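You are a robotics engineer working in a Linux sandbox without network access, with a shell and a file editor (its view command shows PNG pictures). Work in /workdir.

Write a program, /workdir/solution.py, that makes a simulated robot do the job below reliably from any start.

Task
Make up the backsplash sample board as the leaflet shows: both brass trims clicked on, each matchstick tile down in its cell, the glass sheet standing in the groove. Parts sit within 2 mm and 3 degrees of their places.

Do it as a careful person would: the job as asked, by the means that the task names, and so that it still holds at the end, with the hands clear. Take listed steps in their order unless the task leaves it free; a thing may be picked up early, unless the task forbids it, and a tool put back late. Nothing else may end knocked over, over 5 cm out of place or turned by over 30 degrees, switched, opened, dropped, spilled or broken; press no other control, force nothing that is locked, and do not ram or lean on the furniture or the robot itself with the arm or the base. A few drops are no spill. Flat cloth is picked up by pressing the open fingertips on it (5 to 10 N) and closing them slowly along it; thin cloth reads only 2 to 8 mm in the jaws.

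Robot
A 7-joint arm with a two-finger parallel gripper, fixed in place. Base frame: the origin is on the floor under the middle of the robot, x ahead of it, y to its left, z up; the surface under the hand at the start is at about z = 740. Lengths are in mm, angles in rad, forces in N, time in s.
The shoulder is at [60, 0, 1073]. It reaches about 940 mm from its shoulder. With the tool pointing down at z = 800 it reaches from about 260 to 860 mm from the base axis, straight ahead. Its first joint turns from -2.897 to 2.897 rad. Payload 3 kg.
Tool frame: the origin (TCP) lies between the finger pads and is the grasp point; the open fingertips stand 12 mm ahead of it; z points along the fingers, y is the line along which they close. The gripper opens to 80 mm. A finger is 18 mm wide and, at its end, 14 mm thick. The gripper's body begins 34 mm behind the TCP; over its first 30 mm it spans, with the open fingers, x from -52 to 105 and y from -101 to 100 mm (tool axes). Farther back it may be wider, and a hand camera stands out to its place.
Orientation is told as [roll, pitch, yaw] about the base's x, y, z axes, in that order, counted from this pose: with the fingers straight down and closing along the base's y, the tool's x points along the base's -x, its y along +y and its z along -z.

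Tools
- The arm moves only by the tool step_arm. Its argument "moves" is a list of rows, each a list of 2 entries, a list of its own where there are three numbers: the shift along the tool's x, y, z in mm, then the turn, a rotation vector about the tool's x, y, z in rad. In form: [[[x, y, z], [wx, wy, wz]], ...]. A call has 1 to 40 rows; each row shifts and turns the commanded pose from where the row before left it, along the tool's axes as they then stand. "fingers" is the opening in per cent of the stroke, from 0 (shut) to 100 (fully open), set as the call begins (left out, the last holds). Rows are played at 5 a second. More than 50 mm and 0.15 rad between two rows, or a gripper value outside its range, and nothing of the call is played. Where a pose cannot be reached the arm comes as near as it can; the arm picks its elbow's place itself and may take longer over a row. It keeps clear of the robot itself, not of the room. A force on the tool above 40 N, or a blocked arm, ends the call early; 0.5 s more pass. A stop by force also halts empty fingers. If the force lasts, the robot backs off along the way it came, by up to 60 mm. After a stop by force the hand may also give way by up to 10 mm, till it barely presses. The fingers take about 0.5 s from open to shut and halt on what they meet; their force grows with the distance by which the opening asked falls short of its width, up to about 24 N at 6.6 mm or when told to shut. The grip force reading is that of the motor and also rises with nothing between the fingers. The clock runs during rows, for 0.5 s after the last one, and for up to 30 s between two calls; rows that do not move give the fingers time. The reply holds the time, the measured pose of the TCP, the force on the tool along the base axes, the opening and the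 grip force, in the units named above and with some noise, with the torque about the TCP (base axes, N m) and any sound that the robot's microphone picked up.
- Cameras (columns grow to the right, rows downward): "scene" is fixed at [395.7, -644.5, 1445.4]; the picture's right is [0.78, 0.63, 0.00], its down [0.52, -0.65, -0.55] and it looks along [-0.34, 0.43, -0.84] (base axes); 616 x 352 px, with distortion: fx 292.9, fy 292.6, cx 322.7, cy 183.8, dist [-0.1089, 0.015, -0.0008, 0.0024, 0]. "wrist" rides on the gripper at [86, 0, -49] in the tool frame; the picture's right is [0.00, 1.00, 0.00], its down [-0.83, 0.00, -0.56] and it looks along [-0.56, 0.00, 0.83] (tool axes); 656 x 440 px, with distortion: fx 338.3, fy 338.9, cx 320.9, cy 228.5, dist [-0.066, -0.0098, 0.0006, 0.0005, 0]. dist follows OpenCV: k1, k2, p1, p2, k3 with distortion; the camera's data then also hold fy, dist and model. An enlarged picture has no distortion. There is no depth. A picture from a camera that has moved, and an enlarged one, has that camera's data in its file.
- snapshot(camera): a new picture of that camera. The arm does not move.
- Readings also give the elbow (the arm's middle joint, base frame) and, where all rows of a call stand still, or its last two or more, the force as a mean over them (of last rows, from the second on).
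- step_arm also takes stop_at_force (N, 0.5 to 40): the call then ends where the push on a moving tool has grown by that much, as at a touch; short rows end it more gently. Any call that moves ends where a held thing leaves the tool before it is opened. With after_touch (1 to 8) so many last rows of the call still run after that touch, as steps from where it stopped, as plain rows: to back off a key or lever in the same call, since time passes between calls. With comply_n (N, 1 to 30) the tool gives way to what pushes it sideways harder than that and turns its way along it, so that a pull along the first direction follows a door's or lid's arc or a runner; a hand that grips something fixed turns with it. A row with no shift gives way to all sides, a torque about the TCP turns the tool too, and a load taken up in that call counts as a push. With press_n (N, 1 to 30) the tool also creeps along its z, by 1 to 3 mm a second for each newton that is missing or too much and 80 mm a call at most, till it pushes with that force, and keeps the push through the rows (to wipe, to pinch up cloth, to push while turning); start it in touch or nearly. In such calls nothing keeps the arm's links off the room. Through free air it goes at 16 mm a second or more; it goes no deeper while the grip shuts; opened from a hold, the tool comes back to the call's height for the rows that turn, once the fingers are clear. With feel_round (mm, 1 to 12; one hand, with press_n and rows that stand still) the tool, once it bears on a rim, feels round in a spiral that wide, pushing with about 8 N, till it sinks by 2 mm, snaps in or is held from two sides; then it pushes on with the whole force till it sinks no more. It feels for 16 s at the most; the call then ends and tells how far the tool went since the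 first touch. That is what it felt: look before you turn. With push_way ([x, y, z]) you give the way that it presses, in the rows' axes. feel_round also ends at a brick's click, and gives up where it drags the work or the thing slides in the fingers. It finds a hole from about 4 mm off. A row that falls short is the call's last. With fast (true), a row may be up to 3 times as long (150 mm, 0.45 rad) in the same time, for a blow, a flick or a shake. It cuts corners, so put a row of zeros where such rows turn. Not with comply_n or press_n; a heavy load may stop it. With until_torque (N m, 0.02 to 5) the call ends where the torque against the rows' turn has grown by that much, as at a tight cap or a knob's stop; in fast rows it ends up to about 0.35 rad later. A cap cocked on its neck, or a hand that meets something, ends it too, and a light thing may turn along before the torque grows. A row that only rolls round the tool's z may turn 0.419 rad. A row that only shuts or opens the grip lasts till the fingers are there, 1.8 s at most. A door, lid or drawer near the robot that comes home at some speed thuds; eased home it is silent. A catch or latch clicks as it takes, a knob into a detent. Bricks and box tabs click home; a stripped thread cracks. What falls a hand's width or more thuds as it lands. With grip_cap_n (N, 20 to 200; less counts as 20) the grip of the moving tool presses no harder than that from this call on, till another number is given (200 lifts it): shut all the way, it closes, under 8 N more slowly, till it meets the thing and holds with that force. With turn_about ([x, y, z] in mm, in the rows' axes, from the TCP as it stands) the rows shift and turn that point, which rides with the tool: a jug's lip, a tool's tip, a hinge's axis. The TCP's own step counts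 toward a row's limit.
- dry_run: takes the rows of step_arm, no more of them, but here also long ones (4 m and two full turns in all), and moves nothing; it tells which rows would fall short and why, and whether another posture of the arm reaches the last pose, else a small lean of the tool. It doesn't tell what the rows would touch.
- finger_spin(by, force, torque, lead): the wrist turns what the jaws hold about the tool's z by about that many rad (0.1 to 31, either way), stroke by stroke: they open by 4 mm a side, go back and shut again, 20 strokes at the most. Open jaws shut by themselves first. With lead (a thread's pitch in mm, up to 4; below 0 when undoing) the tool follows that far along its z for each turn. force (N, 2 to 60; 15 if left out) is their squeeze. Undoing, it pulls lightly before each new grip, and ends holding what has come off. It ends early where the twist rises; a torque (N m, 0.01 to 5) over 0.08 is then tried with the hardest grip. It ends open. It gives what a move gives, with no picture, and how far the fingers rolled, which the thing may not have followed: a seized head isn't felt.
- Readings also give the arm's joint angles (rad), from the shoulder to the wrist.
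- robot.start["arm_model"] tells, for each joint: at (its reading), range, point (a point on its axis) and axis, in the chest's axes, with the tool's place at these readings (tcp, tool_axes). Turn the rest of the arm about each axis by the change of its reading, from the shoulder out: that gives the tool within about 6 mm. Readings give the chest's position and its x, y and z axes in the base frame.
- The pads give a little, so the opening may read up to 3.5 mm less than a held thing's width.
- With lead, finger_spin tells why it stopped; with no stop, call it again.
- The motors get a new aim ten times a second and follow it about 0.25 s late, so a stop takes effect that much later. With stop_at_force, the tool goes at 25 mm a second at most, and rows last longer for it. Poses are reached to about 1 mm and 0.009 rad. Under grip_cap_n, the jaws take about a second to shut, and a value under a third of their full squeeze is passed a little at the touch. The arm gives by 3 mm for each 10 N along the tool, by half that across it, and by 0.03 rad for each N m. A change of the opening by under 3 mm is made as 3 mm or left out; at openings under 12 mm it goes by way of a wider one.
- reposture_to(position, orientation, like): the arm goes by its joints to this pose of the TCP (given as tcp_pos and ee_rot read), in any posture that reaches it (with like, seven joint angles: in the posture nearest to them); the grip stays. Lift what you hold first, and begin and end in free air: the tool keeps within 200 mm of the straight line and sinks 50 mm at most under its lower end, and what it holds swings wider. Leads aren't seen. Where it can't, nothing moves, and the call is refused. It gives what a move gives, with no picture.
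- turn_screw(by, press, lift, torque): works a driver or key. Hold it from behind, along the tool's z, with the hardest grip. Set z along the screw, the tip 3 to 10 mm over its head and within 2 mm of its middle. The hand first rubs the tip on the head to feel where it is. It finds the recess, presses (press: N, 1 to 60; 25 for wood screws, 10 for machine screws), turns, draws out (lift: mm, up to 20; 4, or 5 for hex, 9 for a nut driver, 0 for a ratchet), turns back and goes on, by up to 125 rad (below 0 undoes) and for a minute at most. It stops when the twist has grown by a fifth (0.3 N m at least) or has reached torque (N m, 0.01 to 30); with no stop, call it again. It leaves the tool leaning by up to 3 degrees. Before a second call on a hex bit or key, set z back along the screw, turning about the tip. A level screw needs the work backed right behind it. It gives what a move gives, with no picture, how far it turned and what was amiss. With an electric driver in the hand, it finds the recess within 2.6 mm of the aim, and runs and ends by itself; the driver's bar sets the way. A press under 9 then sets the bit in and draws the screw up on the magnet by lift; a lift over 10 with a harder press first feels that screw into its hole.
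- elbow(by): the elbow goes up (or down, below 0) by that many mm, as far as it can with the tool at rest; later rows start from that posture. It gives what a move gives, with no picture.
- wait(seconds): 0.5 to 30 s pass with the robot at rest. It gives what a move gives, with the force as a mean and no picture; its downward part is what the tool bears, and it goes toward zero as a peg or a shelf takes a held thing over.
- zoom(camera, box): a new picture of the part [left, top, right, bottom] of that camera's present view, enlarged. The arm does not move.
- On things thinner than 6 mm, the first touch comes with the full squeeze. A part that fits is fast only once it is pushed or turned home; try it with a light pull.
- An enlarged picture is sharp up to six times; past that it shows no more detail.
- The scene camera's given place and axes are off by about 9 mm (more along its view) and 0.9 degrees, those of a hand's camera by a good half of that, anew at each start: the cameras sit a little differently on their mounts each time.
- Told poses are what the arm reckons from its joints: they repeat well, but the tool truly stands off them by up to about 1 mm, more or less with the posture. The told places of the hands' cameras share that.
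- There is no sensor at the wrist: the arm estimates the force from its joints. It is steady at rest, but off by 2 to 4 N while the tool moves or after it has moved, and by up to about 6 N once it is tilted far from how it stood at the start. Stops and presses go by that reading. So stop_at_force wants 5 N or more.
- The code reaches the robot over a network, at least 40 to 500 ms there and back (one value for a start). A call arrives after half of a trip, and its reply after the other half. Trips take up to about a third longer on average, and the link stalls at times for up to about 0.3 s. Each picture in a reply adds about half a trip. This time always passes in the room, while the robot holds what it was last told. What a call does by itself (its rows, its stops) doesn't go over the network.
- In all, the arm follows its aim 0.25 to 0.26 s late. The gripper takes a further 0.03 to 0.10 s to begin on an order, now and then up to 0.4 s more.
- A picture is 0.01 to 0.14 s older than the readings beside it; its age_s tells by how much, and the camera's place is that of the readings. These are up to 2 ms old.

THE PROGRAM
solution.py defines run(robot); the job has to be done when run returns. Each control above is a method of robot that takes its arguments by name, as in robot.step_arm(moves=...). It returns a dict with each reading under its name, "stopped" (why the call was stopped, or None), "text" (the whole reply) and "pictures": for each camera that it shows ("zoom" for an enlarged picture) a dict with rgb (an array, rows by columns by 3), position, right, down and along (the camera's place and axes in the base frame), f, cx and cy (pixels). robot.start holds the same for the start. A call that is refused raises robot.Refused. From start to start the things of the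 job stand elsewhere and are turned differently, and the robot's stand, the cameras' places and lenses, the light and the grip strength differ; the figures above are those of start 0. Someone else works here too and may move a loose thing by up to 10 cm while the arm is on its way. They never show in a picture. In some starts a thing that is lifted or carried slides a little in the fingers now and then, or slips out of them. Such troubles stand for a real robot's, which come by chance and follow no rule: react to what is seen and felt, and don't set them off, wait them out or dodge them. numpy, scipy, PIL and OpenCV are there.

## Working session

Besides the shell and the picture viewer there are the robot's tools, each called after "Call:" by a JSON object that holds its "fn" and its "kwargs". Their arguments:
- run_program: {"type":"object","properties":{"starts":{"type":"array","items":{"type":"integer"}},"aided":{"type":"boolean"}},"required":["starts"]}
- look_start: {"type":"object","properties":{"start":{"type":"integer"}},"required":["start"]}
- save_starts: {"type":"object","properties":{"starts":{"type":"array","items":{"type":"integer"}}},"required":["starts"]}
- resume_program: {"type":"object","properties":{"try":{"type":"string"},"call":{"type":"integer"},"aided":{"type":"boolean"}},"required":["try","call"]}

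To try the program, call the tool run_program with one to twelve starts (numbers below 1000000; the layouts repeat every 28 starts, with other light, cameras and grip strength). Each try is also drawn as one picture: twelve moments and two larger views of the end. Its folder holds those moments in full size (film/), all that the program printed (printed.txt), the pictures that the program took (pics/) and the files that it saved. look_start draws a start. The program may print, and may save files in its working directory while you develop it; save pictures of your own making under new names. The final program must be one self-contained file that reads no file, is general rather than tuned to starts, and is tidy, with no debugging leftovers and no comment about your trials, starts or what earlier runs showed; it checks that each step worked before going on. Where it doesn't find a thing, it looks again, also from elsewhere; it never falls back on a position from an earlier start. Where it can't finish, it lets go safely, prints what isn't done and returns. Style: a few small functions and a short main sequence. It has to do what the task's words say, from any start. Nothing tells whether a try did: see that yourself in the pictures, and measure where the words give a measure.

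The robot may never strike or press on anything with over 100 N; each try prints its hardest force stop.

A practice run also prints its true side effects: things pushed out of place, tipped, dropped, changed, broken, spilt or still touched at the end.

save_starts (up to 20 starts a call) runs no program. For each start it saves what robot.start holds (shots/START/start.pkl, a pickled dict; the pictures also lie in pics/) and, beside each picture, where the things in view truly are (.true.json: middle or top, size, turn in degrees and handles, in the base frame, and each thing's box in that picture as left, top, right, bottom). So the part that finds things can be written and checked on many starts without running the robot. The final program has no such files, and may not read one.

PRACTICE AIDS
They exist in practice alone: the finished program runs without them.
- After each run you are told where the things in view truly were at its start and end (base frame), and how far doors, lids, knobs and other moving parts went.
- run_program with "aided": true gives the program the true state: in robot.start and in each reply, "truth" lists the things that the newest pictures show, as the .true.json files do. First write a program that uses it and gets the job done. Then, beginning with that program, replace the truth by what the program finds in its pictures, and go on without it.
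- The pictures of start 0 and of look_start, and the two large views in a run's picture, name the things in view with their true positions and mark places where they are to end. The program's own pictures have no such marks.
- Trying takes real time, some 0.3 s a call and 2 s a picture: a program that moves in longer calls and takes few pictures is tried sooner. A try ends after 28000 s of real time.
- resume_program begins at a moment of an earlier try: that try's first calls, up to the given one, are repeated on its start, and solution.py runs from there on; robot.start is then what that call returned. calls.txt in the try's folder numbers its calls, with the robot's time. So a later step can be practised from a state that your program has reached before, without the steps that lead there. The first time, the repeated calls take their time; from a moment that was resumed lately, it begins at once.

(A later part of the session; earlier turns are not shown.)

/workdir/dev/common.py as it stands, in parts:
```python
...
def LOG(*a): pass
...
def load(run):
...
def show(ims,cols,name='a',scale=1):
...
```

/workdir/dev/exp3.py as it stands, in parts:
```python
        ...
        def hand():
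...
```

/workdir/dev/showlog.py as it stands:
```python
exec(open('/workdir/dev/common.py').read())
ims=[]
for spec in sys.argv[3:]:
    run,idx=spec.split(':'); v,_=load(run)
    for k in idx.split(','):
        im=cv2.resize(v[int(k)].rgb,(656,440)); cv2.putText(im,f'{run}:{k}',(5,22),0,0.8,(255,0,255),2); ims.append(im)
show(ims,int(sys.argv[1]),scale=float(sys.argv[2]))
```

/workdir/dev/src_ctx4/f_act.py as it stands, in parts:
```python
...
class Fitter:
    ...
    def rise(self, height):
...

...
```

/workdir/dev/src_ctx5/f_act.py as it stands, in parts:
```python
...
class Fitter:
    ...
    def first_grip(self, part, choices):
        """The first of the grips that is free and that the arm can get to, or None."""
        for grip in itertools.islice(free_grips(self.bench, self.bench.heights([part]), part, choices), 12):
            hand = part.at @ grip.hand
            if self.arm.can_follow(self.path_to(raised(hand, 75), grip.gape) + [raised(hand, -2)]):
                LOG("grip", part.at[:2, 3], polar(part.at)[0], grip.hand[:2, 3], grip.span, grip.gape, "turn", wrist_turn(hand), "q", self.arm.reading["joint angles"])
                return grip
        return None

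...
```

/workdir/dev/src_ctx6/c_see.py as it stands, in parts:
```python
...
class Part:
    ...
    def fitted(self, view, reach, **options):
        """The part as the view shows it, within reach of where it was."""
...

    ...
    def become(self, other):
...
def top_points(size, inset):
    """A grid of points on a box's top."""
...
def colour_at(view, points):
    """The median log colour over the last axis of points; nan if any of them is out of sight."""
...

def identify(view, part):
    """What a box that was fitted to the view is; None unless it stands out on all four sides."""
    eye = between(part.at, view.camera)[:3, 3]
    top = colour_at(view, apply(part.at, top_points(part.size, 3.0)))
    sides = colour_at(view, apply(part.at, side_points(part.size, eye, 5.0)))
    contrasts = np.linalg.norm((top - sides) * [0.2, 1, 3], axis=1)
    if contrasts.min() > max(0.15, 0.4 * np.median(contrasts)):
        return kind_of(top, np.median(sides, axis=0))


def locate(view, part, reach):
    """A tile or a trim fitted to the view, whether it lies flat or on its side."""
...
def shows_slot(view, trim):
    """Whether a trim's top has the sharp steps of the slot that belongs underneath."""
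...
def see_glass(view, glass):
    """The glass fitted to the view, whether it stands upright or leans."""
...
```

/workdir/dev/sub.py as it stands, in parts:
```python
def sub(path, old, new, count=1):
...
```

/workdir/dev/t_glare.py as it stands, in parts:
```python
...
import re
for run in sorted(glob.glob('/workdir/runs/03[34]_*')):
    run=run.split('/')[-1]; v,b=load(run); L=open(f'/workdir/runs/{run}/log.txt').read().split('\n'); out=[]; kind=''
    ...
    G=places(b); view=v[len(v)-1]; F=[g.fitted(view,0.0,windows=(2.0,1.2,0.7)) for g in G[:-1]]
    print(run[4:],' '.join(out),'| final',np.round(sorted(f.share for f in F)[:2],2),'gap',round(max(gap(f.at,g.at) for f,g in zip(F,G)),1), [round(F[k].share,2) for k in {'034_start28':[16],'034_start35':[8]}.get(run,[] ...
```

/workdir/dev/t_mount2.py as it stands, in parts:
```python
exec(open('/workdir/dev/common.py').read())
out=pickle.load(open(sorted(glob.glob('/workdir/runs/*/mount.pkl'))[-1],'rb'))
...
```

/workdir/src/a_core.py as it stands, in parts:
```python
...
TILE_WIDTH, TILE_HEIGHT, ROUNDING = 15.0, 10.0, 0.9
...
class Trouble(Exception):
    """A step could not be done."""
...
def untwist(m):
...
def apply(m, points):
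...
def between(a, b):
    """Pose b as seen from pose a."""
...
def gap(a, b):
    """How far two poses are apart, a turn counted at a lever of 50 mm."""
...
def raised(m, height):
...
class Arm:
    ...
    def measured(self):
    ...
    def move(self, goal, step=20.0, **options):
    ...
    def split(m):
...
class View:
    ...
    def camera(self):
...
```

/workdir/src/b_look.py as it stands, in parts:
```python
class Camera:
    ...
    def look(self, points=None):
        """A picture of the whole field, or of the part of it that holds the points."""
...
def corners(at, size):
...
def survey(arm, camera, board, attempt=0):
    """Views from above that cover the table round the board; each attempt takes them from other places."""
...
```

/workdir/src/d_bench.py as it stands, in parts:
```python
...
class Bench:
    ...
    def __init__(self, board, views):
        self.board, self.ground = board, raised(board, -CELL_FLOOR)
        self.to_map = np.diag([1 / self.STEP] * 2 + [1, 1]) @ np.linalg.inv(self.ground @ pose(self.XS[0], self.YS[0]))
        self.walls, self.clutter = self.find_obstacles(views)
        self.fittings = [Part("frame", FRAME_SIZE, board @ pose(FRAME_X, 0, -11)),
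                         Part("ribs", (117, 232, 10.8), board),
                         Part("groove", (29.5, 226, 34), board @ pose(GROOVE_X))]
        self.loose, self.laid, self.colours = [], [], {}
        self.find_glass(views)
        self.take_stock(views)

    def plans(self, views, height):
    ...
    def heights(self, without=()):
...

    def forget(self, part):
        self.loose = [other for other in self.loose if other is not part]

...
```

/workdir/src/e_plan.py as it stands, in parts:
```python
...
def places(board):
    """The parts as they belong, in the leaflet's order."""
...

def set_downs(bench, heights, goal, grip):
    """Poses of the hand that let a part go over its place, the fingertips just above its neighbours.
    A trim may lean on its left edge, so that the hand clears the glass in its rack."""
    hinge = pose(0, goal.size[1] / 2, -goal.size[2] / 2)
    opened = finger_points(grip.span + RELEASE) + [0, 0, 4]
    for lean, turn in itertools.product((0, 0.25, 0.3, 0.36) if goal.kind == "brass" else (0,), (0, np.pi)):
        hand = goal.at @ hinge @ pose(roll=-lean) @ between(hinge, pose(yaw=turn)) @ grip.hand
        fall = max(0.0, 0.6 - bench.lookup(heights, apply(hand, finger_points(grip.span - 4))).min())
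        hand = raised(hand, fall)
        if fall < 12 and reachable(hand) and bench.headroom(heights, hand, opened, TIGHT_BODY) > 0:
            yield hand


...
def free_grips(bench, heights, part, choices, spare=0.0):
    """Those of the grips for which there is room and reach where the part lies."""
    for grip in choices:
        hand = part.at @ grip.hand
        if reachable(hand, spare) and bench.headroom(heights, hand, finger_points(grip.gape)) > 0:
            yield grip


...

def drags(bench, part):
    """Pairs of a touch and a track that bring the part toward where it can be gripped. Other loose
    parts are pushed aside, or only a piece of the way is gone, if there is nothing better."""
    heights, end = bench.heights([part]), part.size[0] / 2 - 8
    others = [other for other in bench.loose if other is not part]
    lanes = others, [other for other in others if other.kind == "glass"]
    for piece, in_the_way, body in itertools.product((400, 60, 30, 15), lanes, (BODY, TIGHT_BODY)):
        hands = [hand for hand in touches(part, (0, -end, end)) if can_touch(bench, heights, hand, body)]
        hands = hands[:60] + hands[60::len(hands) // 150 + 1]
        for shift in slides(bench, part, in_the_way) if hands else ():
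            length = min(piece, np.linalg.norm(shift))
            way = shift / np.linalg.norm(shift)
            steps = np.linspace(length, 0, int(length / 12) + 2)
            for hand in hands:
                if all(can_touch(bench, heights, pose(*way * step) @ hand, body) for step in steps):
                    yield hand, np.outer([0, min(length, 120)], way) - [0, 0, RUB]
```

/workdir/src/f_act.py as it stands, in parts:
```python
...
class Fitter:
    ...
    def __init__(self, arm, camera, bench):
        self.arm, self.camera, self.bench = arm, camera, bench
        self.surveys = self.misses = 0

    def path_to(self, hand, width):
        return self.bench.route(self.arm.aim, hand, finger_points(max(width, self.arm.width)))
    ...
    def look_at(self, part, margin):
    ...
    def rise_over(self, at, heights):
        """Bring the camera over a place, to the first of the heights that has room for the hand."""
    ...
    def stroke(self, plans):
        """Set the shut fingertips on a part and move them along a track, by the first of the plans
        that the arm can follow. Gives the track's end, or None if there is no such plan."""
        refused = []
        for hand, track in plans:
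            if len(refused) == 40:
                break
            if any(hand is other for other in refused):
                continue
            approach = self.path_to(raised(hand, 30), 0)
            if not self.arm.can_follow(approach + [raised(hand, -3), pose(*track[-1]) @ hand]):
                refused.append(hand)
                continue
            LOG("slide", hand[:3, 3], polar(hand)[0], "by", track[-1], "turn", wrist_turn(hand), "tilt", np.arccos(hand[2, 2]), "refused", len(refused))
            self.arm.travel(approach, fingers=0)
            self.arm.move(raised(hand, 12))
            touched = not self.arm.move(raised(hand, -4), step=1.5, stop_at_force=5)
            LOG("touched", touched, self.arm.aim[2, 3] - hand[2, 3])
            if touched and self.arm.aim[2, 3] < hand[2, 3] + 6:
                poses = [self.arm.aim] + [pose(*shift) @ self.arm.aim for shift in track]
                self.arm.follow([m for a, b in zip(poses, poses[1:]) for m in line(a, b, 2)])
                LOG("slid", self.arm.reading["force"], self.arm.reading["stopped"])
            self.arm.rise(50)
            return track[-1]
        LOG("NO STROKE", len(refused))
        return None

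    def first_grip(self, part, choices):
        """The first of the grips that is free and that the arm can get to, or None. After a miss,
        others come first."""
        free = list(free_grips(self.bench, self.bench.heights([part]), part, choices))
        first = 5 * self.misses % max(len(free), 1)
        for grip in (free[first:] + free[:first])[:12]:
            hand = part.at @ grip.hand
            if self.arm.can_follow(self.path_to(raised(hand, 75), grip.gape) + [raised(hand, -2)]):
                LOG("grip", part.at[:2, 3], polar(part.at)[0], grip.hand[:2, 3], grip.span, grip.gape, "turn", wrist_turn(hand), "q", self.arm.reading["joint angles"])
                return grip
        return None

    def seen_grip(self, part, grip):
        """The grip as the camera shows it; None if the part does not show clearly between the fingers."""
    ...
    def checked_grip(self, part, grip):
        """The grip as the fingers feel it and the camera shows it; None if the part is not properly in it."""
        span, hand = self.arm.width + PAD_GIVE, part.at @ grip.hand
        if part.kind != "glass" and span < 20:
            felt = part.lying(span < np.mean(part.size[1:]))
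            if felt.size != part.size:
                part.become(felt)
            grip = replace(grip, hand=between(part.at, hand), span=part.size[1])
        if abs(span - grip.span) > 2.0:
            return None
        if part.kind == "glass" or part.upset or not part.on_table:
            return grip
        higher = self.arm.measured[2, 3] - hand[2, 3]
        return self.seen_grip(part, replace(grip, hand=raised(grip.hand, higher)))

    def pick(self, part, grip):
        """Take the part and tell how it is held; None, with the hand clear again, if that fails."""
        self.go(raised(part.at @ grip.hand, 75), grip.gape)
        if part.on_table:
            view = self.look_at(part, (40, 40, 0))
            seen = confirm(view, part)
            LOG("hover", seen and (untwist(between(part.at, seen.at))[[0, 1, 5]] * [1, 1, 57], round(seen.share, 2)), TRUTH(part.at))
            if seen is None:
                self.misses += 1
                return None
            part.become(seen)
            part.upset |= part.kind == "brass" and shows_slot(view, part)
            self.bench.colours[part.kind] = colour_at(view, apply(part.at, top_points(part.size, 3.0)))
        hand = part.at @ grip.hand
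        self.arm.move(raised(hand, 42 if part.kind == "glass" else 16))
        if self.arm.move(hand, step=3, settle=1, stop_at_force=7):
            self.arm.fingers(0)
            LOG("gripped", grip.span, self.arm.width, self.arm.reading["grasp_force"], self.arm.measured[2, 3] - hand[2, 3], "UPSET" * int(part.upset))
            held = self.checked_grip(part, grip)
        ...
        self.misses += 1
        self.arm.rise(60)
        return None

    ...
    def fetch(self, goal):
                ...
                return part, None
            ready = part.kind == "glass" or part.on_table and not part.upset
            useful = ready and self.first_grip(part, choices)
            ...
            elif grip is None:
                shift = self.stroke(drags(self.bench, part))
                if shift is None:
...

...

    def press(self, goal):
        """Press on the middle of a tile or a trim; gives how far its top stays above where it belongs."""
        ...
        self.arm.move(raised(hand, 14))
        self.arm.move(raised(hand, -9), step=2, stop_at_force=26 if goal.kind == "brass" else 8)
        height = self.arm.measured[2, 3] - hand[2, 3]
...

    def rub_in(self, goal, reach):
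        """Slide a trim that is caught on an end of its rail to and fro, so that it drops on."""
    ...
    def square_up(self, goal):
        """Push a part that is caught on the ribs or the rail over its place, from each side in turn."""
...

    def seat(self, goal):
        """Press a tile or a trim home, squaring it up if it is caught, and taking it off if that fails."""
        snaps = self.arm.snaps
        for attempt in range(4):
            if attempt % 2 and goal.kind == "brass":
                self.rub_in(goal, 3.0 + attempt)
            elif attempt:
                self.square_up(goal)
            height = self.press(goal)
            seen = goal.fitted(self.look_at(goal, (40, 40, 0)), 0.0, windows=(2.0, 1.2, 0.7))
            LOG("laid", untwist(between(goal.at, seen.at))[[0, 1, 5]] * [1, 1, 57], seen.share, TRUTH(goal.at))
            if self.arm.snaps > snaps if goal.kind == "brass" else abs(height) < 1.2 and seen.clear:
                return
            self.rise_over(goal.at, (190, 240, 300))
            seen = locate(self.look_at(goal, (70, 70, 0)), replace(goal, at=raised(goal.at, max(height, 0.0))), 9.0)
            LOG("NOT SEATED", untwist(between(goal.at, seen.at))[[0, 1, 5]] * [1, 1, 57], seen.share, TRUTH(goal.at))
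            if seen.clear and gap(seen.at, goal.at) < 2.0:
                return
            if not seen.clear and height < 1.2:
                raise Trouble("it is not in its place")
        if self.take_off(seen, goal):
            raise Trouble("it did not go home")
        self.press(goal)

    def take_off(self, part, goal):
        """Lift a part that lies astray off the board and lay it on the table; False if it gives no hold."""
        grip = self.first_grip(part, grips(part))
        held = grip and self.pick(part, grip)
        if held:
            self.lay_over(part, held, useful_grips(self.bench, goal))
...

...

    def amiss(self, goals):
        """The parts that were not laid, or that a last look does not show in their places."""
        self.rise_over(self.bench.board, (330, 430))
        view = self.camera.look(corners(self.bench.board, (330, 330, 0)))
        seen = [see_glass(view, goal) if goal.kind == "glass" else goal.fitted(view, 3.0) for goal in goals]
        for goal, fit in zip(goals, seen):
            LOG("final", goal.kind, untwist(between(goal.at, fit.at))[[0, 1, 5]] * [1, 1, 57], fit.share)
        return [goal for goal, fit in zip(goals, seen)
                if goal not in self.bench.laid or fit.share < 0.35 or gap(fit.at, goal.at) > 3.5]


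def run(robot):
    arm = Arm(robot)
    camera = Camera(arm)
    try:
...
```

```bash
cd /workdir && python dev/ev.py 034_start38:5 033_start27:5 034_start33:0 16 | cut -c1-130; python dev/showlog.py 4 0.5 034_start38:40,42 033_start27:35 034_start33:15
```

```text
034_start38 ===== 5 white 100.0 call 140
slide [ 766.73 -273.34 764.73] 757.75 by [-120. 0.43 -1.2 ] turn 1.85 tilt 0.35 refused 0
touched True -0.61
slid [-0.5, 0.9, 1.5] None
v37 fallen? 0.0 [ 2.8 3.79 12.7 ] 0.27
slide [ 682.48 -276.33 764.73] 681.06 by [-119.53 10.61 -1.2 ] turn 1.9 tilt 0.35 refused 0
touched True -0.36
slid [0.8, 0.6, 4.3] None
v38 fallen? 0.0 [-2.03 -3.07 12.7 ] 0.51
slide [ 570.14 -265.68 764.73] 575.18 by [-63.76 5.52 -1.2 ] turn 1.96 tilt 0.35 refused 0
touched True -0.36
slid [0.9, 0.6, 3.9] None
v39 fallen? 0.0 [-4. 3.89 12.7 ] 0.32
grip [ 511.35 -265.16] 523.47 [-8. 0.] 15.0 29.0 turn 0.45
v40 hover None
v41 fallen? 0.0 [-4.89 0.56 12.7 ] 0.62
grip [ 511.47 -264.82] 523.4 [-26. 0.] 15.0 22.0 turn 0.46
v42 hover None
v43 fallen? 0.0 [-4.59 -1.4 12.7 ] 0.62
grip [ 511.71 -265.03] 523.72 [-26. 0.] 15.0 29.0 turn 0.47
v44 hover (([-0.2 , -0.36, -0.03]), (1.0))
gripped 15.0 14.1 31.0 -0.31
v45 in hand [ 26.75 0.27 -13.35] [ 0.75 0.27 -0.27] 1.0 0.75 1.0
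v46 in hand [ 26.43 0.26 -13.05] [-0.32 -0.01 0.3 ] 1.0 0.68 1.0
down [-0.07 -0.12 0.14] 784.0 [0.4, -0.7, 0.5] False
pressed -0.36 [-1.3, -0.1, 0.2] 2 tilt 0.0
v47 laid [-0.4 -0.1 -0.07] 1.0
033_start27 ===== 5 white 100.0 call 122
grip [ 499.8 -222.49] 492.88 [0. 0.] 15.0 29.0 turn 0.07
v35 hover None
v36 fallen? 0.05 [ -65.37 -122.72 16.8 ] 0.36
grip [ 498.57 -223.02] 492.01 [ 8. -0.] 15.0 29.0 turn 3.21
v37 hover (([ 0.04, 0.38, -0.08]), (1.0))
gripped 15.0 14.1 37.2 -0.53
v38 in hand [ 8.78 0.28 -10.32] [ 0.78 0.28 -0.45] 0.84 0.67 1.0
v39 in hand [ 8.64 0.32 -10.1 ] [-0.14 0.04 0.22] 0.88 0.67 0.84
down [ 0.23 -0.81 -0.52] 784.0 [1.0, 0.5, 1.4] False
pressed -0.22 [0.5, 1.0, 1.3] 2 tilt 0.0
v40 laid [ 0.14 -0.36 0.34] 1.0
034_start33 ===== 0 brass 115.6 call 30
grip [422.11 173.27] 401.43 [0. 0.] 13.8 27.8 turn -1.18
v15 hover None
v16 grip [422.67 169.98] 400.53 [ 8. -0.] 13.8 27.8 turn 1.99
v17 hover (([0.09, 0.97, 0.1 ]), (1.0))
gripped 13.8 13.3 38.3 -0.13
v18 in hand [ 8.59 -0.06 -12.27] [ 0.59 -0.06 -1. ] 1.0 0.62 1.0
v19 in hand [ 8.25 0.03 -11.64] [-0.34 0.09 0.63] 1.0 0.76 1.0
down [-0.01 0.55 0.53] 779.4 [0.8, -0.4, 2.3] False
 EVENT 52 117.0 snap None [582.2, 64.2, 785.5] 0.0
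pressed 0.33 [-7.9, -2.1, 21.3] 1 tilt 0.0
v20 laid [0.12 0.03 0.25] 1.0
```

View /workdir/v/a.png

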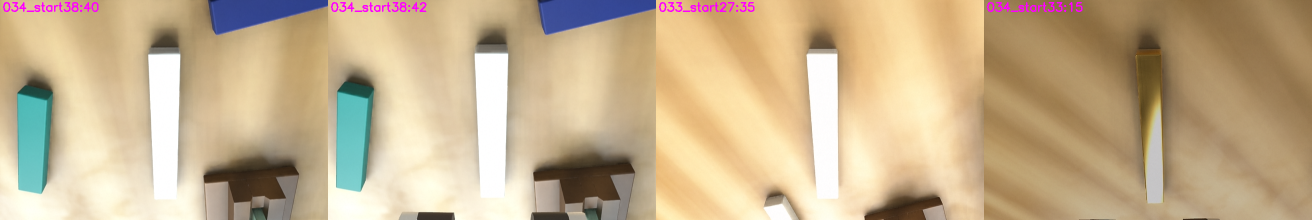

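```bash
cd /workdir && python - <<'EOF'
exec(open('dev/sub.py').read())
sub('d_bench.py','''        self.loose, self.laid, self.colours = [], [], {}
''','''        self.loose, self.laid, self.colours = [], [], {}
        self.floor = np.nanmedian([top_colour(view, replace(cell, at=raised(cell.at, -TILE_HEIGHT)))
                                   for view in views for cell in places(board)[2:-1]], axis=0)
''')
sub('d_bench.py','''    def forget(self, part):''','''    def filled(self, view, goal):
        """Whether the view shows something other than the floor of an empty cell in the place."""
        bright, blue, _ = top_colour(view, goal) - self.floor
        return not (bright < 0.3 and abs(blue) < 0.08)

    def forget(self, part):''')
sub('c_see.py','''def identify(view, part):''','''def top_colour(view, part):
    return colour_at(view, apply(part.at, top_points(part.size, 4.0)))


def identify(view, part):''')
sub('c_see.py','''    top = colour_at(view, apply(part.at, top_points(part.size, 3.0)))
    sides =''','''    top = top_colour(view, part)
    sides =''')
sub('e_plan.py','def drags(bench, part):','def drags(bench, part, misses):')
sub('e_plan.py','''        hands = hands[:60] + hands[60::len(hands) // 150 + 1]
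''','''        hands = varied(hands[:60] + hands[60::len(hands) // 150 + 1], misses)
''')
sub('e_plan.py','''def set_downs(''','''def varied(choices, misses):
    """The choices, with others in front after each miss."""
    first = 5 * misses % max(len(choices), 1)
    return choices[first:] + choices[:first]


def set_downs(''')
sub('f_act.py','''        self.surveys = self.misses = 0

''','''        self.surveys, self.misses, self.tried = 0, 0, []

''')
sub('f_act.py','''            self.surveys = self.misses = 0
''','''            self.surveys, self.tried = 0, []
''')
sub('f_act.py','''        """The first of the grips that is free and that the arm can get to, or None. After a miss,
        others come first."""
        free = list(free_grips(self.bench, self.bench.heights([part]), part, choices))
        first = 5 * self.misses % max(len(free), 1)
        for grip in (free[first:] + free[:first])[:12]:
''','''        """The first of the grips that is free and that the arm can get to, or None."""
        free = list(free_grips(self.bench, self.bench.heights([part]), part, choices))
        for grip in varied(free, self.misses)[:12]:
''')
sub('f_act.py','raised(hand, -4), step=1.5, stop_at_force=5)\n            LOG("touched", touched, self.arm.aim[2, 3] - hand[2, 3])','raised(hand, -7), step=1.5, stop_at_force=5)\n            LOG("touched", touched, self.arm.aim[2, 3] - hand[2, 3], self.arm.measured[:3, 3] - hand[:3, 3], self.arm.reading["force"])')
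sub('f_act.py','''        higher = self.arm.measured[2, 3] - hand[2, 3]
        return self.seen_grip(part, replace(grip, hand=raised(grip.hand, higher)))
''','''        grip = replace(grip, hand=raised(grip.hand, self.arm.measured[2, 3] - hand[2, 3]))
        return self.seen_grip(part, grip) or (grip if self.misses > 3 else None)

    def look_closely(self, part):
        """Refine the pose of the part under the hand; False if it does not show. Glare can wash out
        its colour, so a sharp outline will do unless another colour shows, and after misses even then."""
        view = self.look_at(part, (40, 40, 0))
        seen = locate(view, part, 6.0)
        kind = identify(view, seen)
        known = kind == part.kind or seen.share > 0.85 and (kind is None or self.misses > 1)
        LOG("hover", kind if known else "None " + str(kind), untwist(between(part.at, seen.at))[[0, 1, 5]] * [1, 1, 57], round(seen.share, 2), self.misses)
        if not (known and seen.clear and seen.on_table):
            return False
        part.become(seen)
        part.upset |= part.kind == "brass" and shows_slot(view, part)
        if kind == part.kind:
            self.bench.colours[kind] = top_colour(view, part)
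        return True
''')
s=open('src/f_act.py').read()
a=s.index('        if part.on_table:\n            view = self.look_at(part, (40, 40, 0))'); b=s.index('        hand = part.at @ grip.hand\n        self.arm.move(raised(hand, 42')
s=s[:a]+'''        if part.on_table and not self.look_closely(part) and self.misses < 5:
            return None
'''+s[b:]
open('src/f_act.py','w').write(s)
sub('f_act.py','''        self.misses += 1
        self.arm.rise(60)''','''        self.arm.rise(60)''')
sub('f_act.py','''            ready = part.kind == "glass"''','''            self.misses = sum(np.linalg.norm(part.at[:2, 3] - spot) < 8 for spot in self.tried)
            self.tried.append(part.at[:2, 3])
            ready = part.kind == "glass"''')
sub('f_act.py','drags(self.bench, part))','drags(self.bench, part, self.misses))')
sub('f_act.py','''    def press(self, goal):''','''    def press(self, goal, force=8):''')
sub('f_act.py','raised(hand, -9), step=2, stop_at_force=26 if goal.kind == "brass" else 8)','raised(hand, -14), step=2, stop_at_force=force)')
s=open('src/f_act.py').read()
a=s.index('    def seat(self, goal):'); b=s.index('    def take_off(')
s=s[:a]+'''    def seat(self, goal):
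        """Press a tile or a trim home, squaring it up if it is caught, and taking it off if that fails."""
        snaps, trim = self.arm.snaps, goal.kind == "brass"
        for attempt in range(5):
            if attempt % 2 and trim:
                self.rub_in(goal, 3.0 + attempt)
            elif attempt:
                self.square_up(goal)
            height = self.press(goal, 26 + 2 * attempt if trim else 8)
            if trim and self.arm.snaps > snaps:
                return
            view = self.look_at(goal, (40, 40, 0))
            seen = goal.fitted(view, 0.0, windows=(2.0, 1.2, 0.7))
            LOG("laid", untwist(between(goal.at, seen.at))[[0, 1, 5]] * [1, 1, 57], seen.share, top_colour(view, goal) - self.bench.floor)
            if not trim and abs(height) < 1.2 and seen.clear and self.bench.filled(view, goal):
                return
            self.rise_over(goal.at, (190, 240, 300))
            view = self.look_at(goal, (70, 70, 0))
            seen = locate(view, replace(goal, at=raised(goal.at, max(height, 0.0))), 9.0)
            there = seen.clear and self.bench.filled(view, seen)
            LOG("NOT SEATED", untwist(between(goal.at, seen.at))[[0, 1, 5]] * [1, 1, 57], seen.share, there)
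            if there and gap(seen.at, goal.at) < 2.0 and (attempt > 1 or not trim):
                return
            if not there and height < 1.2:
                raise Trouble("it is not in its place")
        if self.take_off(seen, goal):
            raise Trouble("it did not go home")

'''+s[b:]
a=s.index('    def amiss(self, goals):'); b=s.index('def run(robot)')
s=s[:a]+'''    def amiss(self, goals):
        """The parts that were not laid, or that a last look does not show in their places."""
        def shows(goal):
            seen = see_glass(view, goal) if goal.kind == "glass" else goal.fitted(view, 0.0, windows=(2.0, 1.2, 0.7))
            LOG("final", goal.kind, untwist(between(goal.at, seen.at))[[0, 1, 5]] * [1, 1, 57], seen.share)
            return seen.share > 0.35 and gap(seen.at, goal.at) < 3.5 and self.bench.filled(view, goal)

        self.rise_over(self.bench.board, (330, 430))
        view = self.camera.look(corners(self.bench.board, (330, 330, 0)))
        return [goal for goal in goals if goal not in self.bench.laid or not shows(goal)]


'''+s[b:]
open('src/f_act.py','w').write(s)
EOF
cat > dev/t_cell.py <<'EOF'
exec(open('/workdir/dev/common.py').read())
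import collections
D=collections.defaultdict(list)
for run in sorted(glob.glob('/workdir/runs/03[34]_*')):
    run=run.split('/')[-1]; v,b=load(run); G=places(b)
    floor=np.nanmedian([top_colour(w,replace(g,at=raised(g.at,-10))) for w in v.survey() for g in G[2:-1]],axis=0)
    w=v[len(v)-1]
    for k,g in enumerate(G): D['empty' if (run,k) in (('034_start28',16),('034_start35',8)) else g.kind].append(top_colour(w,g)-floor)
    for g in G[2:-1]: D['cal empty'].append(top_colour(v[2],g)-floor)
for k,a in D.items():
    a=np.array(a); n=len(a); a=a[np.isfinite(a).all(1)]
    print(k,n,len(a),*(('min',a.min(0),'med',np.median(a,0),'max',a.max(0),'called empty',np.sum((a[:,0]<.3)&(abs(a[:,1])<.08))) if len(a) else ()))
EOF
python dev/t_cell.py; dev/build.sh
```

```text
brass 40 40 min [ 0.07 -0.74  0.06] med [ 0.4  -0.7   0.08] max [ 0.75 -0.64  0.09] called empty 0
teal 79 79 min [-0.55  1.    0.71] med [0.14 1.17 0.83] max [0.5  1.71 1.2 ] called empty 0
white 100 100 min [0.5  0.06 0.01] med [1.   0.12 0.04] max [1.31 0.26 0.07] called empty 0
blue 80 80 min [-0.56  0.75 -0.05] med [-0.07  1.02 -0.02] max [0.26 1.31 0.05] called empty 0
grey 59 59 min [-0.25  0.18  0.03] med [0.05 0.21 0.04] max [0.38 0.24 0.06] called empty 0
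glass 20 15 min [0.89 0.12 0.02] med [1.06 0.22 0.08] max [1.25 0.26 0.19] called empty 0
cal empty 320 320 min [-0.19 -0.01 -0.  ] med [0.04 0.01 0.01] max [0.61 0.05 0.03] called empty 297
empty 2 2 min [-0.38  0.   -0.  ] med [-0.23  0.01  0.  ] max [-0.09  0.01  0.01] called empty 2
```

```bash
cd /workdir && cp -r src dev/src_ctx7a
```

```text
(no output)
```

Call:
{"fn": "run_program", "kwargs": {"starts": [28,35,40,41,42,46,47,48]}}

```text
start 28: the program ran to its end; ended at 1082 s after 590 calls; force stops 0; side effects: none; picture: runs/040_start28/film.png
truly, at the start (base frame, mm): medium matchstick tile middle [451.0, 246.0, 745.0], turned 81.0 degrees; short matchstick tile middle [690.0, -265.0, 745.0], turned 112.0 degrees; medium matchstick tile middle [722.0, 166.0, 745.0], turned 106.0 degrees; long matchstick tile middle [541.0, -422.0, 745.0], turned -23.0 degrees; long matchstick tile middle [361.0, 382.0, 745.0], turned 173.0 degrees; short matchstick tile middle [620.0, 216.0, 745.0], turned -143.0 degrees; medium matchstick tile middle [661.0, -379.0, 745.0], turned -1.0 degrees; medium matchstick tile middle [362.0, -273.0, 745.0], turned -108.0 degrees; medium matchstick tile middle [539.0, 200.0, 745.0], turned -171.0 degrees; medium matchstick tile middle [547.0, 418.0, 745.0], turned 162.0 degrees; short matchstick tile middle [427.0, 163.0, 745.0], turned 16.0 degrees; long matchstick tile middle [761.0, -44.0, 745.0], turned -49.0 degrees; long matchstick tile middle [565.0, -303.0, 745.0], turned -22.0 degrees; short matchstick tile middle [753.0, -127.0, 745.0], turned -21.0 degrees; long matchstick tile middle [749.0, -424.0, 745.0], turned 15.0 degrees; short matchstick tile middle [453.0, -278.0, 745.0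], turned 51.0 degrees
truly, at the end (base frame, mm): medium matchstick tile middle [593.0, 13.0, 766.0], turned 91.0 degrees; short matchstick tile middle [631.0, 0.0, 766.0], turned 90.0 degrees; medium matchstick tile middle [631.0, -65.0, 766.0], turned 90.0 degrees; long matchstick tile middle [612.0, 52.0, 766.0], turned 90.0 degrees; long matchstick tile middle [613.0, -52.0, 766.0], turned 90.0 degrees; short matchstick tile middle [593.0, 77.0, 766.0], turned -90.0 degrees; medium matchstick tile middle [631.0, 65.0, 766.0], turned 90.0 degrees; medium matchstick tile middle [574.0, -13.0, 766.0], turned -90.0 degrees; medium matchstick tile middle [574.0, 65.0, 766.0], turned 90.0 degrees; medium matchstick tile middle [593.0, -65.0, 766.0], turned 90.0 degrees; short matchstick tile middle [574.0, -78.0, 766.0], turned -90.0 degrees; long matchstick tile middle [555.0, 52.0, 766.0], turned -90.0 degrees; long matchstick tile middle [555.0, -53.0, 766.0], turned 90.0 degrees; short matchstick tile middle [536.0, 78.0, 766.0], turned -90.0 degrees; long matchstick tile middle [536.0, 0.0, 766.0], turned 90.0 degrees; short matchstick tile middle [537.0, -79.0, 766.0], turned -90.0 degrees
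brass part: the arm did not get where it was sent
white part: it did not go home
The board is made up.

start 35: the program ran to its end; ended at 702 s after 401 calls; force stops 0; side effects: none; picture: runs/040_start35/film.png
truly, at the start (base frame, mm): medium matchstick tile middle [753.0, 431.0, 745.0], turned -139.0 degrees; short matchstick tile middle [384.0, -201.0, 745.0], turned -107.0 degrees; medium matchstick tile middle [673.0, 201.0, 745.0], turned -76.0 degrees; long matchstick tile middle [317.0, -191.0, 745.0], turned -107.0 degrees; long matchstick tile middle [564.0, 189.0, 745.0], turned 158.0 degrees; short matchstick tile middle [447.0, 167.0, 745.0], turned 158.0 degrees; medium matchstick tile middle [387.0, -287.0, 745.0], turned -169.0 degrees; medium matchstick tile middle [334.0, -356.0, 745.0], turned 60.0 degrees; medium matchstick tile middle [351.0, 344.0, 745.0], turned -95.0 degrees; medium matchstick tile middle [556.0, 446.0, 745.0], turned -159.0 degrees; short matchstick tile middle [482.0, 257.0, 745.0], turned 34.0 degrees; long matchstick tile middle [765.0, 364.0, 745.0], turned 168.0 degrees; long matchstick tile middle [723.0, -413.0, 745.0], turned 2.0 degrees; short matchstick tile middle [737.0, -194.0, 745.0], turned -120.0 degrees; long matchstick tile middle [596.0, -303.0, 745.0], turned 34.0 degrees; short matchstick tile middle [633.0, -387.0, 745.0], turned -62.0 degrees
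truly, at the end (base frame, mm): medium matchstick tile middle [542.0, 13.0, 766.0], turned -90.0 degrees; short matchstick tile middle [485.0, 78.0, 766.0], turned -90.0 degrees; medium matchstick tile middle [580.0, -65.0, 766.0], turned -90.0 degrees; long matchstick tile middle [561.0, 52.0, 766.0], turned -90.0 degrees; long matchstick tile middle [561.0, -52.0, 766.0], turned 90.0 degrees; short matchstick tile middle [485.0, -78.0, 766.0], turned 90.0 degrees; medium matchstick tile middle [580.0, 65.0, 766.0], turned -90.0 degrees; medium matchstick tile middle [523.0, -13.0, 766.0], turned 90.0 degrees; medium matchstick tile middle [523.0, 65.0, 766.0], turned -90.0 degrees; medium matchstick tile middle [542.0, -65.0, 766.0], turned 90.0 degrees; short matchstick tile middle [523.0, -78.0, 766.0], turned -90.0 degrees; long matchstick tile middle [504.0, 52.0, 766.0], turned 90.0 degrees; long matchstick tile middle [504.0, -52.0, 766.0], turned 90.0 degrees; short matchstick tile middle [580.0, 0.0, 766.0], turned -90.0 degrees; long matchstick tile middle [485.0, 0.0, 766.0], turned 90.0 degrees; short matchstick tile middle [542.0, 78.0, 766.0], turned -90.0 degrees
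white part: there is no room to set it down
The board is made up.

start 40: the program ran to its end; ended at 672 s after 395 calls; force stops 0; side effects: none; picture: runs/040_start40/film.png
truly, at the start (base frame, mm): medium matchstick tile middle [711.0, 382.0, 745.0], turned -91.0 degrees; short matchstick tile middle [427.0, -131.0, 745.0], turned 66.0 degrees; medium matchstick tile middle [360.0, 132.0, 745.0], turned -39.0 degrees; long matchstick tile middle [566.0, -293.0, 745.0], turned -75.0 degrees; long matchstick tile middle [383.0, 433.0, 745.0], turned 11.0 degrees; short matchstick tile middle [712.0, 210.0, 745.0], turned -124.0 degrees; medium matchstick tile middle [639.0, -384.0, 745.0], turned 82.0 degrees; medium matchstick tile middle [355.0, -91.0, 745.0], turned 153.0 degrees; medium matchstick tile middle [499.0, 325.0, 745.0], turned 160.0 degrees; medium matchstick tile middle [472.0, 191.0, 745.0], turned -20.0 degrees; short matchstick tile middle [533.0, 274.0, 745.0], turned 12.0 degrees; long matchstick tile middle [514.0, 414.0, 745.0], turned 77.0 degrees; long matchstick tile middle [751.0, -328.0, 745.0], turned -60.0 degrees; short matchstick tile middle [399.0, -400.0, 745.0], turned 1.0 degrees; long matchstick tile middle [706.0, -449.0, 745.0], turned 54.0 degrees; short matchstick tile middle [443.0, -339.0, 745.0], turned 152.0 degrees
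truly, at the end (base frame, mm): medium matchstick tile middle [629.0, 65.0, 766.0], turned -90.0 degrees; short matchstick tile middle [534.0, 78.0, 766.0], turned 90.0 degrees; medium matchstick tile middle [629.0, -65.0, 766.0], turned -90.0 degrees; long matchstick tile middle [611.0, 52.0, 766.0], turned -90.0 degrees; long matchstick tile middle [535.0, 0.0, 766.0], turned -90.0 degrees; short matchstick tile middle [592.0, 78.0, 766.0], turned -90.0 degrees; medium matchstick tile middle [592.0, 13.0, 766.0], turned 90.0 degrees; medium matchstick tile middle [573.0, -13.0, 766.0], turned 90.0 degrees; medium matchstick tile middle [572.0, 65.0, 766.0], turned 90.0 degrees; medium matchstick tile middle [592.0, -65.0, 766.0], turned -90.0 degrees; short matchstick tile middle [573.0, -78.0, 766.0], turned -90.0 degrees; long matchstick tile middle [554.0, 52.0, 766.0], turned 90.0 degrees; long matchstick tile middle [553.0, -52.0, 766.0], turned -90.0 degrees; short matchstick tile middle [629.0, 0.0, 766.0], turned 90.0 degrees; long matchstick tile middle [610.0, -52.0, 766.0], turned 90.0 degrees; short matchstick tile middle [534.0, -78.0, 766.0], turned 90.0 degrees
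The board is made up.

start 41: the program ran to its end; ended at 591 s after 373 calls; force stops 1, the hardest at 40 N; side effects: none; picture: runs/040_start41/film.png
truly, at the start (base frame, mm): medium matchstick tile middle [626.0, 222.0, 745.0], turned -16.0 degrees; short matchstick tile middle [443.0, -314.0, 745.0], turned -46.0 degrees; medium matchstick tile middle [569.0, 296.0, 745.0], turned 72.0 degrees; long matchstick tile middle [369.0, 2.0, 745.0], turned 94.0 degrees; long matchstick tile middle [728.0, 396.0, 745.0], turned -61.0 degrees; short matchstick tile middle [641.0, 365.0, 745.0], turned 31.0 degrees; medium matchstick tile middle [632.0, -377.0, 745.0], turned 80.0 degrees; medium matchstick tile middle [813.0, -268.0, 745.0], turned -43.0 degrees; medium matchstick tile middle [323.0, 515.0, 745.0], turned -140.0 degrees; medium matchstick tile middle [522.0, 467.0, 745.0], turned 51.0 degrees; short matchstick tile middle [360.0, 241.0, 745.0], turned 4.0 degrees; long matchstick tile middle [701.0, 121.0, 745.0], turned -127.0 degrees; long matchstick tile middle [688.0, -41.0, 745.0], turned -106.0 degrees; short matchstick tile middle [697.0, -222.0, 745.0], turned 167.0 degrees; long matchstick tile middle [573.0, -275.0, 745.0], turned 150.0 degrees; short matchstick tile middle [403.0, -144.0, 745.0], turned 88.0 degrees
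truly, at the end (base frame, mm): medium matchstick tile middle [542.0, 63.0, 766.0], turned -90.0 degrees; short matchstick tile middle [485.0, 128.0, 766.0], turned 90.0 degrees; medium matchstick tile middle [579.0, -15.0, 766.0], turned 90.0 degrees; long matchstick tile middle [560.0, 102.0, 766.0], turned 90.0 degrees; long matchstick tile middle [485.0, 50.0, 766.0], turned -90.0 degrees; short matchstick tile middle [542.0, 128.0, 766.0], turned 90.0 degrees; medium matchstick tile middle [579.0, 115.0, 766.0], turned 90.0 degrees; medium matchstick tile middle [522.0, 37.0, 766.0], turned -90.0 degrees; medium matchstick tile middle [522.0, 115.0, 766.0], turned 90.0 degrees; medium matchstick tile middle [541.0, -15.0, 766.0], turned 90.0 degrees; short matchstick tile middle [523.0, -28.0, 766.0], turned -91.0 degrees; long matchstick tile middle [504.0, 102.0, 766.0], turned -90.0 degrees; long matchstick tile middle [503.0, -2.0, 766.0], turned -90.0 degrees; short matchstick tile middle [579.0, 50.0, 766.0], turned -90.0 degrees; long matchstick tile middle [560.0, -2.0, 766.0], turned 90.0 degrees; short matchstick tile middle [484.0, -28.0, 766.0], turned 90.0 degrees
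The board is made up.

start 42: the program ran to its end; ended at 1133 s after 519 calls; force stops 1, the hardest at 40 N; side effects: none; picture: runs/040_start42/film.png
truly, at the start (base frame, mm): medium matchstick tile middle [821.0, -5.0, 745.0], turned 87.0 degrees; short matchstick tile middle [503.0, -252.0, 745.0], turned 175.0 degrees; medium matchstick tile middle [700.0, 185.0, 745.0], turned -101.0 degrees; long matchstick tile middle [375.0, -132.0, 745.0], turned 53.0 degrees; long matchstick tile middle [349.0, 370.0, 745.0], turned -20.0 degrees; short matchstick tile middle [630.0, 292.0, 745.0], turned 49.0 degrees; medium matchstick tile middle [745.0, -136.0, 745.0], turned 18.0 degrees; medium matchstick tile middle [432.0, -426.0, 745.0], turned -68.0 degrees; medium matchstick tile middle [708.0, 254.0, 745.0], turned -5.0 degrees; medium matchstick tile middle [560.0, 375.0, 745.0], turned -12.0 degrees; short matchstick tile middle [441.0, 203.0, 745.0], turned 6.0 degrees; long matchstick tile middle [508.0, 271.0, 745.0], turned -151.0 degrees; long matchstick tile middle [552.0, -347.0, 745.0], turned -121.0 degrees; short matchstick tile middle [753.0, 16.0, 745.0], turned -21.0 degrees; long matchstick tile middle [795.0, -484.0, 745.0], turned 135.0 degrees; short matchstick tile middle [696.0, -396.0, 745.0], turned -21.0 degrees
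truly, at the end (base frame, mm): medium matchstick tile middle [821.0, -5.0, 745.0], turned 87.0 degrees; short matchstick tile middle [535.0, 28.0, 766.0], turned -90.0 degrees; medium matchstick tile middle [629.0, -115.0, 766.0], turned 90.0 degrees; long matchstick tile middle [611.0, 2.0, 766.0], turned 90.0 degrees; long matchstick tile middle [535.0, -50.0, 766.0], turned -90.0 degrees; short matchstick tile middle [534.0, -128.0, 766.0], turned 90.0 degrees; medium matchstick tile middle [629.0, 15.0, 766.0], turned 90.0 degrees; medium matchstick tile middle [573.0, -63.0, 766.0], turned -90.0 degrees; medium matchstick tile middle [572.0, 15.0, 766.0], turned -90.0 degrees; medium matchstick tile middle [591.0, -115.0, 766.0], turned -90.0 degrees; short matchstick tile middle [572.0, -128.0, 766.0], turned -89.0 degrees; long matchstick tile middle [553.0, 2.0, 766.0], turned 90.0 degrees; long matchstick tile middle [554.0, -102.0, 766.0], turned -90.0 degrees; short matchstick tile middle [629.0, -50.0, 766.0], turned -90.0 degrees; long matchstick tile middle [611.0, -102.0, 766.0], turned 90.0 degrees; short matchstick tile middle [591.0, 28.0, 766.0], turned 90.0 degrees
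grey part: the arm did not get where it was sent
teal part: it was not found where it can be reached
teal part: it was not found where it can be reached
teal part: it was not found where it can be reached
teal part: it was not found where it can be reached
Not done: part 9 (teal)

start 46: the program ran to its end; ended at 734 s after 409 calls; force stops 0; side effects: none; picture: runs/040_start46/film.png
truly, at the start (base frame, mm): medium matchstick tile middle [677.0, 150.0, 745.0], turned 97.0 degrees; short matchstick tile middle [495.0, -267.0, 745.0], turned 67.0 degrees; medium matchstick tile middle [594.0, 314.0, 745.0], turned -28.0 degrees; long matchstick tile middle [453.0, -170.0, 745.0], turned -67.0 degrees; long matchstick tile middle [453.0, 166.0, 745.0], turned -157.0 degrees; short matchstick tile middle [793.0, 151.0, 745.0], turned -137.0 degrees; medium matchstick tile middle [657.0, -412.0, 745.0], turned 62.0 degrees; medium matchstick tile middle [534.0, -482.0, 745.0], turned -4.0 degrees; medium matchstick tile middle [863.0, 308.0, 745.0], turned 35.0 degrees; medium matchstick tile middle [783.0, 303.0, 745.0], turned -125.0 degrees; short matchstick tile middle [508.0, 97.0, 745.0], turned -18.0 degrees; long matchstick tile middle [488.0, 361.0, 745.0], turned -114.0 degrees; long matchstick tile middle [777.0, -350.0, 745.0], turned 17.0 degrees; short matchstick tile middle [682.0, -328.0, 745.0], turned 115.0 degrees; long matchstick tile middle [796.0, -459.0, 745.0], turned 90.0 degrees; short matchstick tile middle [470.0, -336.0, 745.0], turned -15.0 degrees
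truly, at the end (base frame, mm): medium matchstick tile middle [679.0, 15.0, 766.0], turned 90.0 degrees; short matchstick tile middle [679.0, -50.0, 766.0], turned 90.0 degrees; medium matchstick tile middle [680.0, -115.0, 766.0], turned -90.0 degrees; long matchstick tile middle [661.0, 2.0, 766.0], turned -90.0 degrees; long matchstick tile middle [660.0, -102.0, 766.0], turned 90.0 degrees; short matchstick tile middle [642.0, 28.0, 766.0], turned -89.0 degrees; medium matchstick tile middle [642.0, -37.0, 766.0], turned 90.0 degrees; medium matchstick tile middle [642.0, -115.0, 766.0], turned 90.0 degrees; medium matchstick tile middle [622.0, 15.0, 766.0], turned 90.0 degrees; medium matchstick tile middle [623.0, -63.0, 766.0], turned -90.0 degrees; short matchstick tile middle [623.0, -128.0, 766.0], turned -89.0 degrees; long matchstick tile middle [604.0, 2.0, 766.0], turned -90.0 degrees; long matchstick tile middle [603.0, -102.0, 766.0], turned 90.0 degrees; short matchstick tile middle [585.0, 28.0, 766.0], turned 90.0 degrees; long matchstick tile middle [585.0, -50.0, 766.0], turned 90.0 degrees; short matchstick tile middle [585.0, -128.0, 766.0], turned 90.0 degrees
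The board is made up.

start 47: the program ran to its end; ended at 948 s after 470 calls; force stops 0; side effects: none; picture: runs/040_start47/film.png
truly, at the start (base frame, mm): medium matchstick tile middle [772.0, 523.0, 745.0], turned -43.0 degrees; short matchstick tile middle [404.0, -255.0, 745.0], turned -17.0 degrees; medium matchstick tile middle [447.0, 122.0, 745.0], turned -160.0 degrees; long matchstick tile middle [463.0, -39.0, 745.0], turned 150.0 degrees; long matchstick tile middle [738.0, 430.0, 745.0], turned 17.0 degrees; short matchstick tile middle [656.0, 495.0, 745.0], turned -23.0 degrees; medium matchstick tile middle [593.0, -224.0, 745.0], turned 106.0 degrees; medium matchstick tile middle [770.0, -340.0, 745.0], turned 122.0 degrees; medium matchstick tile middle [661.0, 337.0, 745.0], turned 115.0 degrees; medium matchstick tile middle [563.0, 470.0, 745.0], turned -83.0 degrees; short matchstick tile middle [589.0, 376.0, 745.0], turned -21.0 degrees; long matchstick tile middle [515.0, 282.0, 745.0], turned -34.0 degrees; long matchstick tile middle [775.0, 66.0, 745.0], turned 94.0 degrees; short matchstick tile middle [775.0, -189.0, 745.0], turned 136.0 degrees; long matchstick tile middle [859.0, -165.0, 745.0], turned 119.0 degrees; short matchstick tile middle [651.0, -289.0, 745.0], turned -55.0 degrees
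truly, at the end (base frame, mm): medium matchstick tile middle [642.0, 113.0, 766.0], turned -90.0 degrees; short matchstick tile middle [585.0, 178.0, 766.0], turned 90.0 degrees; medium matchstick tile middle [679.0, 35.0, 766.0], turned -90.0 degrees; long matchstick tile middle [661.0, 152.0, 766.0], turned 90.0 degrees; long matchstick tile middle [661.0, 48.0, 766.0], turned -90.0 degrees; short matchstick tile middle [642.0, 178.0, 766.0], turned -90.0 degrees; medium matchstick tile middle [680.0, 165.0, 766.0], turned 90.0 degrees; medium matchstick tile middle [622.0, 87.0, 766.0], turned 90.0 degrees; medium matchstick tile middle [623.0, 165.0, 766.0], turned 90.0 degrees; medium matchstick tile middle [641.0, 35.0, 766.0], turned -90.0 degrees; short matchstick tile middle [623.0, 22.0, 766.0], turned -90.0 degrees; long matchstick tile middle [604.0, 152.0, 766.0], turned -90.0 degrees; long matchstick tile middle [604.0, 48.0, 766.0], turned 90.0 degrees; short matchstick tile middle [680.0, 100.0, 766.0], turned 90.0 degrees; long matchstick tile middle [584.0, 100.0, 766.0], turned 90.0 degrees; short matchstick tile middle [585.0, 22.0, 766.0], turned -90.0 degrees
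grey part: the arm did not get where it was sent
The board is made up.

start 48: the program ran to its end; ended at 794 s after 411 calls; force stops 0; side effects: none; picture: runs/040_start48/film.png
truly, at the start (base frame, mm): medium matchstick tile middle [657.0, 328.0, 745.0], turned -66.0 degrees; short matchstick tile middle [557.0, -435.0, 745.0], turned 141.0 degrees; medium matchstick tile middle [510.0, 325.0, 745.0], turned -124.0 degrees; long matchstick tile middle [420.0, -251.0, 745.0], turned 129.0 degrees; long matchstick tile middle [369.0, 131.0, 745.0], turned 48.0 degrees; short matchstick tile middle [646.0, 249.0, 745.0], turned 28.0 degrees; medium matchstick tile middle [735.0, -281.0, 745.0], turned -141.0 degrees; medium matchstick tile middle [523.0, -282.0, 745.0], turned -174.0 degrees; medium matchstick tile middle [571.0, 410.0, 745.0], turned -139.0 degrees; medium matchstick tile middle [736.0, 85.0, 745.0], turned -109.0 degrees; short matchstick tile middle [443.0, 210.0, 745.0], turned 2.0 degrees; long matchstick tile middle [661.0, 495.0, 745.0], turned 31.0 degrees; long matchstick tile middle [756.0, -23.0, 745.0], turned -118.0 degrees; short matchstick tile middle [410.0, -83.0, 745.0], turned 130.0 degrees; long matchstick tile middle [717.0, -415.0, 745.0], turned -149.0 degrees; short matchstick tile middle [530.0, -373.0, 745.0], turned -61.0 degrees
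truly, at the end (base frame, mm): medium matchstick tile middle [629.0, 65.0, 766.0], turned -90.0 degrees; short matchstick tile middle [629.0, 0.0, 766.0], turned -90.0 degrees; medium matchstick tile middle [630.0, -65.0, 766.0], turned -91.0 degrees; long matchstick tile middle [610.0, 52.0, 766.0], turned 90.0 degrees; long matchstick tile middle [535.0, 0.0, 766.0], turned 90.0 degrees; short matchstick tile middle [534.0, -78.0, 766.0], turned -90.0 degrees; medium matchstick tile middle [592.0, 13.0, 766.0], turned -90.0 degrees; medium matchstick tile middle [591.0, -65.0, 766.0], turned -90.0 degrees; medium matchstick tile middle [572.0, 65.0, 766.0], turned -90.0 degrees; medium matchstick tile middle [573.0, -13.0, 766.0], turned -90.0 degrees; short matchstick tile middle [572.0, -78.0, 766.0], turned -90.0 degrees; long matchstick tile middle [554.0, 52.0, 766.0], turned -90.0 degrees; long matchstick tile middle [553.0, -52.0, 766.0], turned -90.0 degrees; short matchstick tile middle [534.0, 78.0, 766.0], turned 91.0 degrees; long matchstick tile middle [610.0, -52.0, 766.0], turned -90.0 degrees; short matchstick tile middle [591.0, 78.0, 766.0], turned -90.0 degrees
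The board is made up.
```

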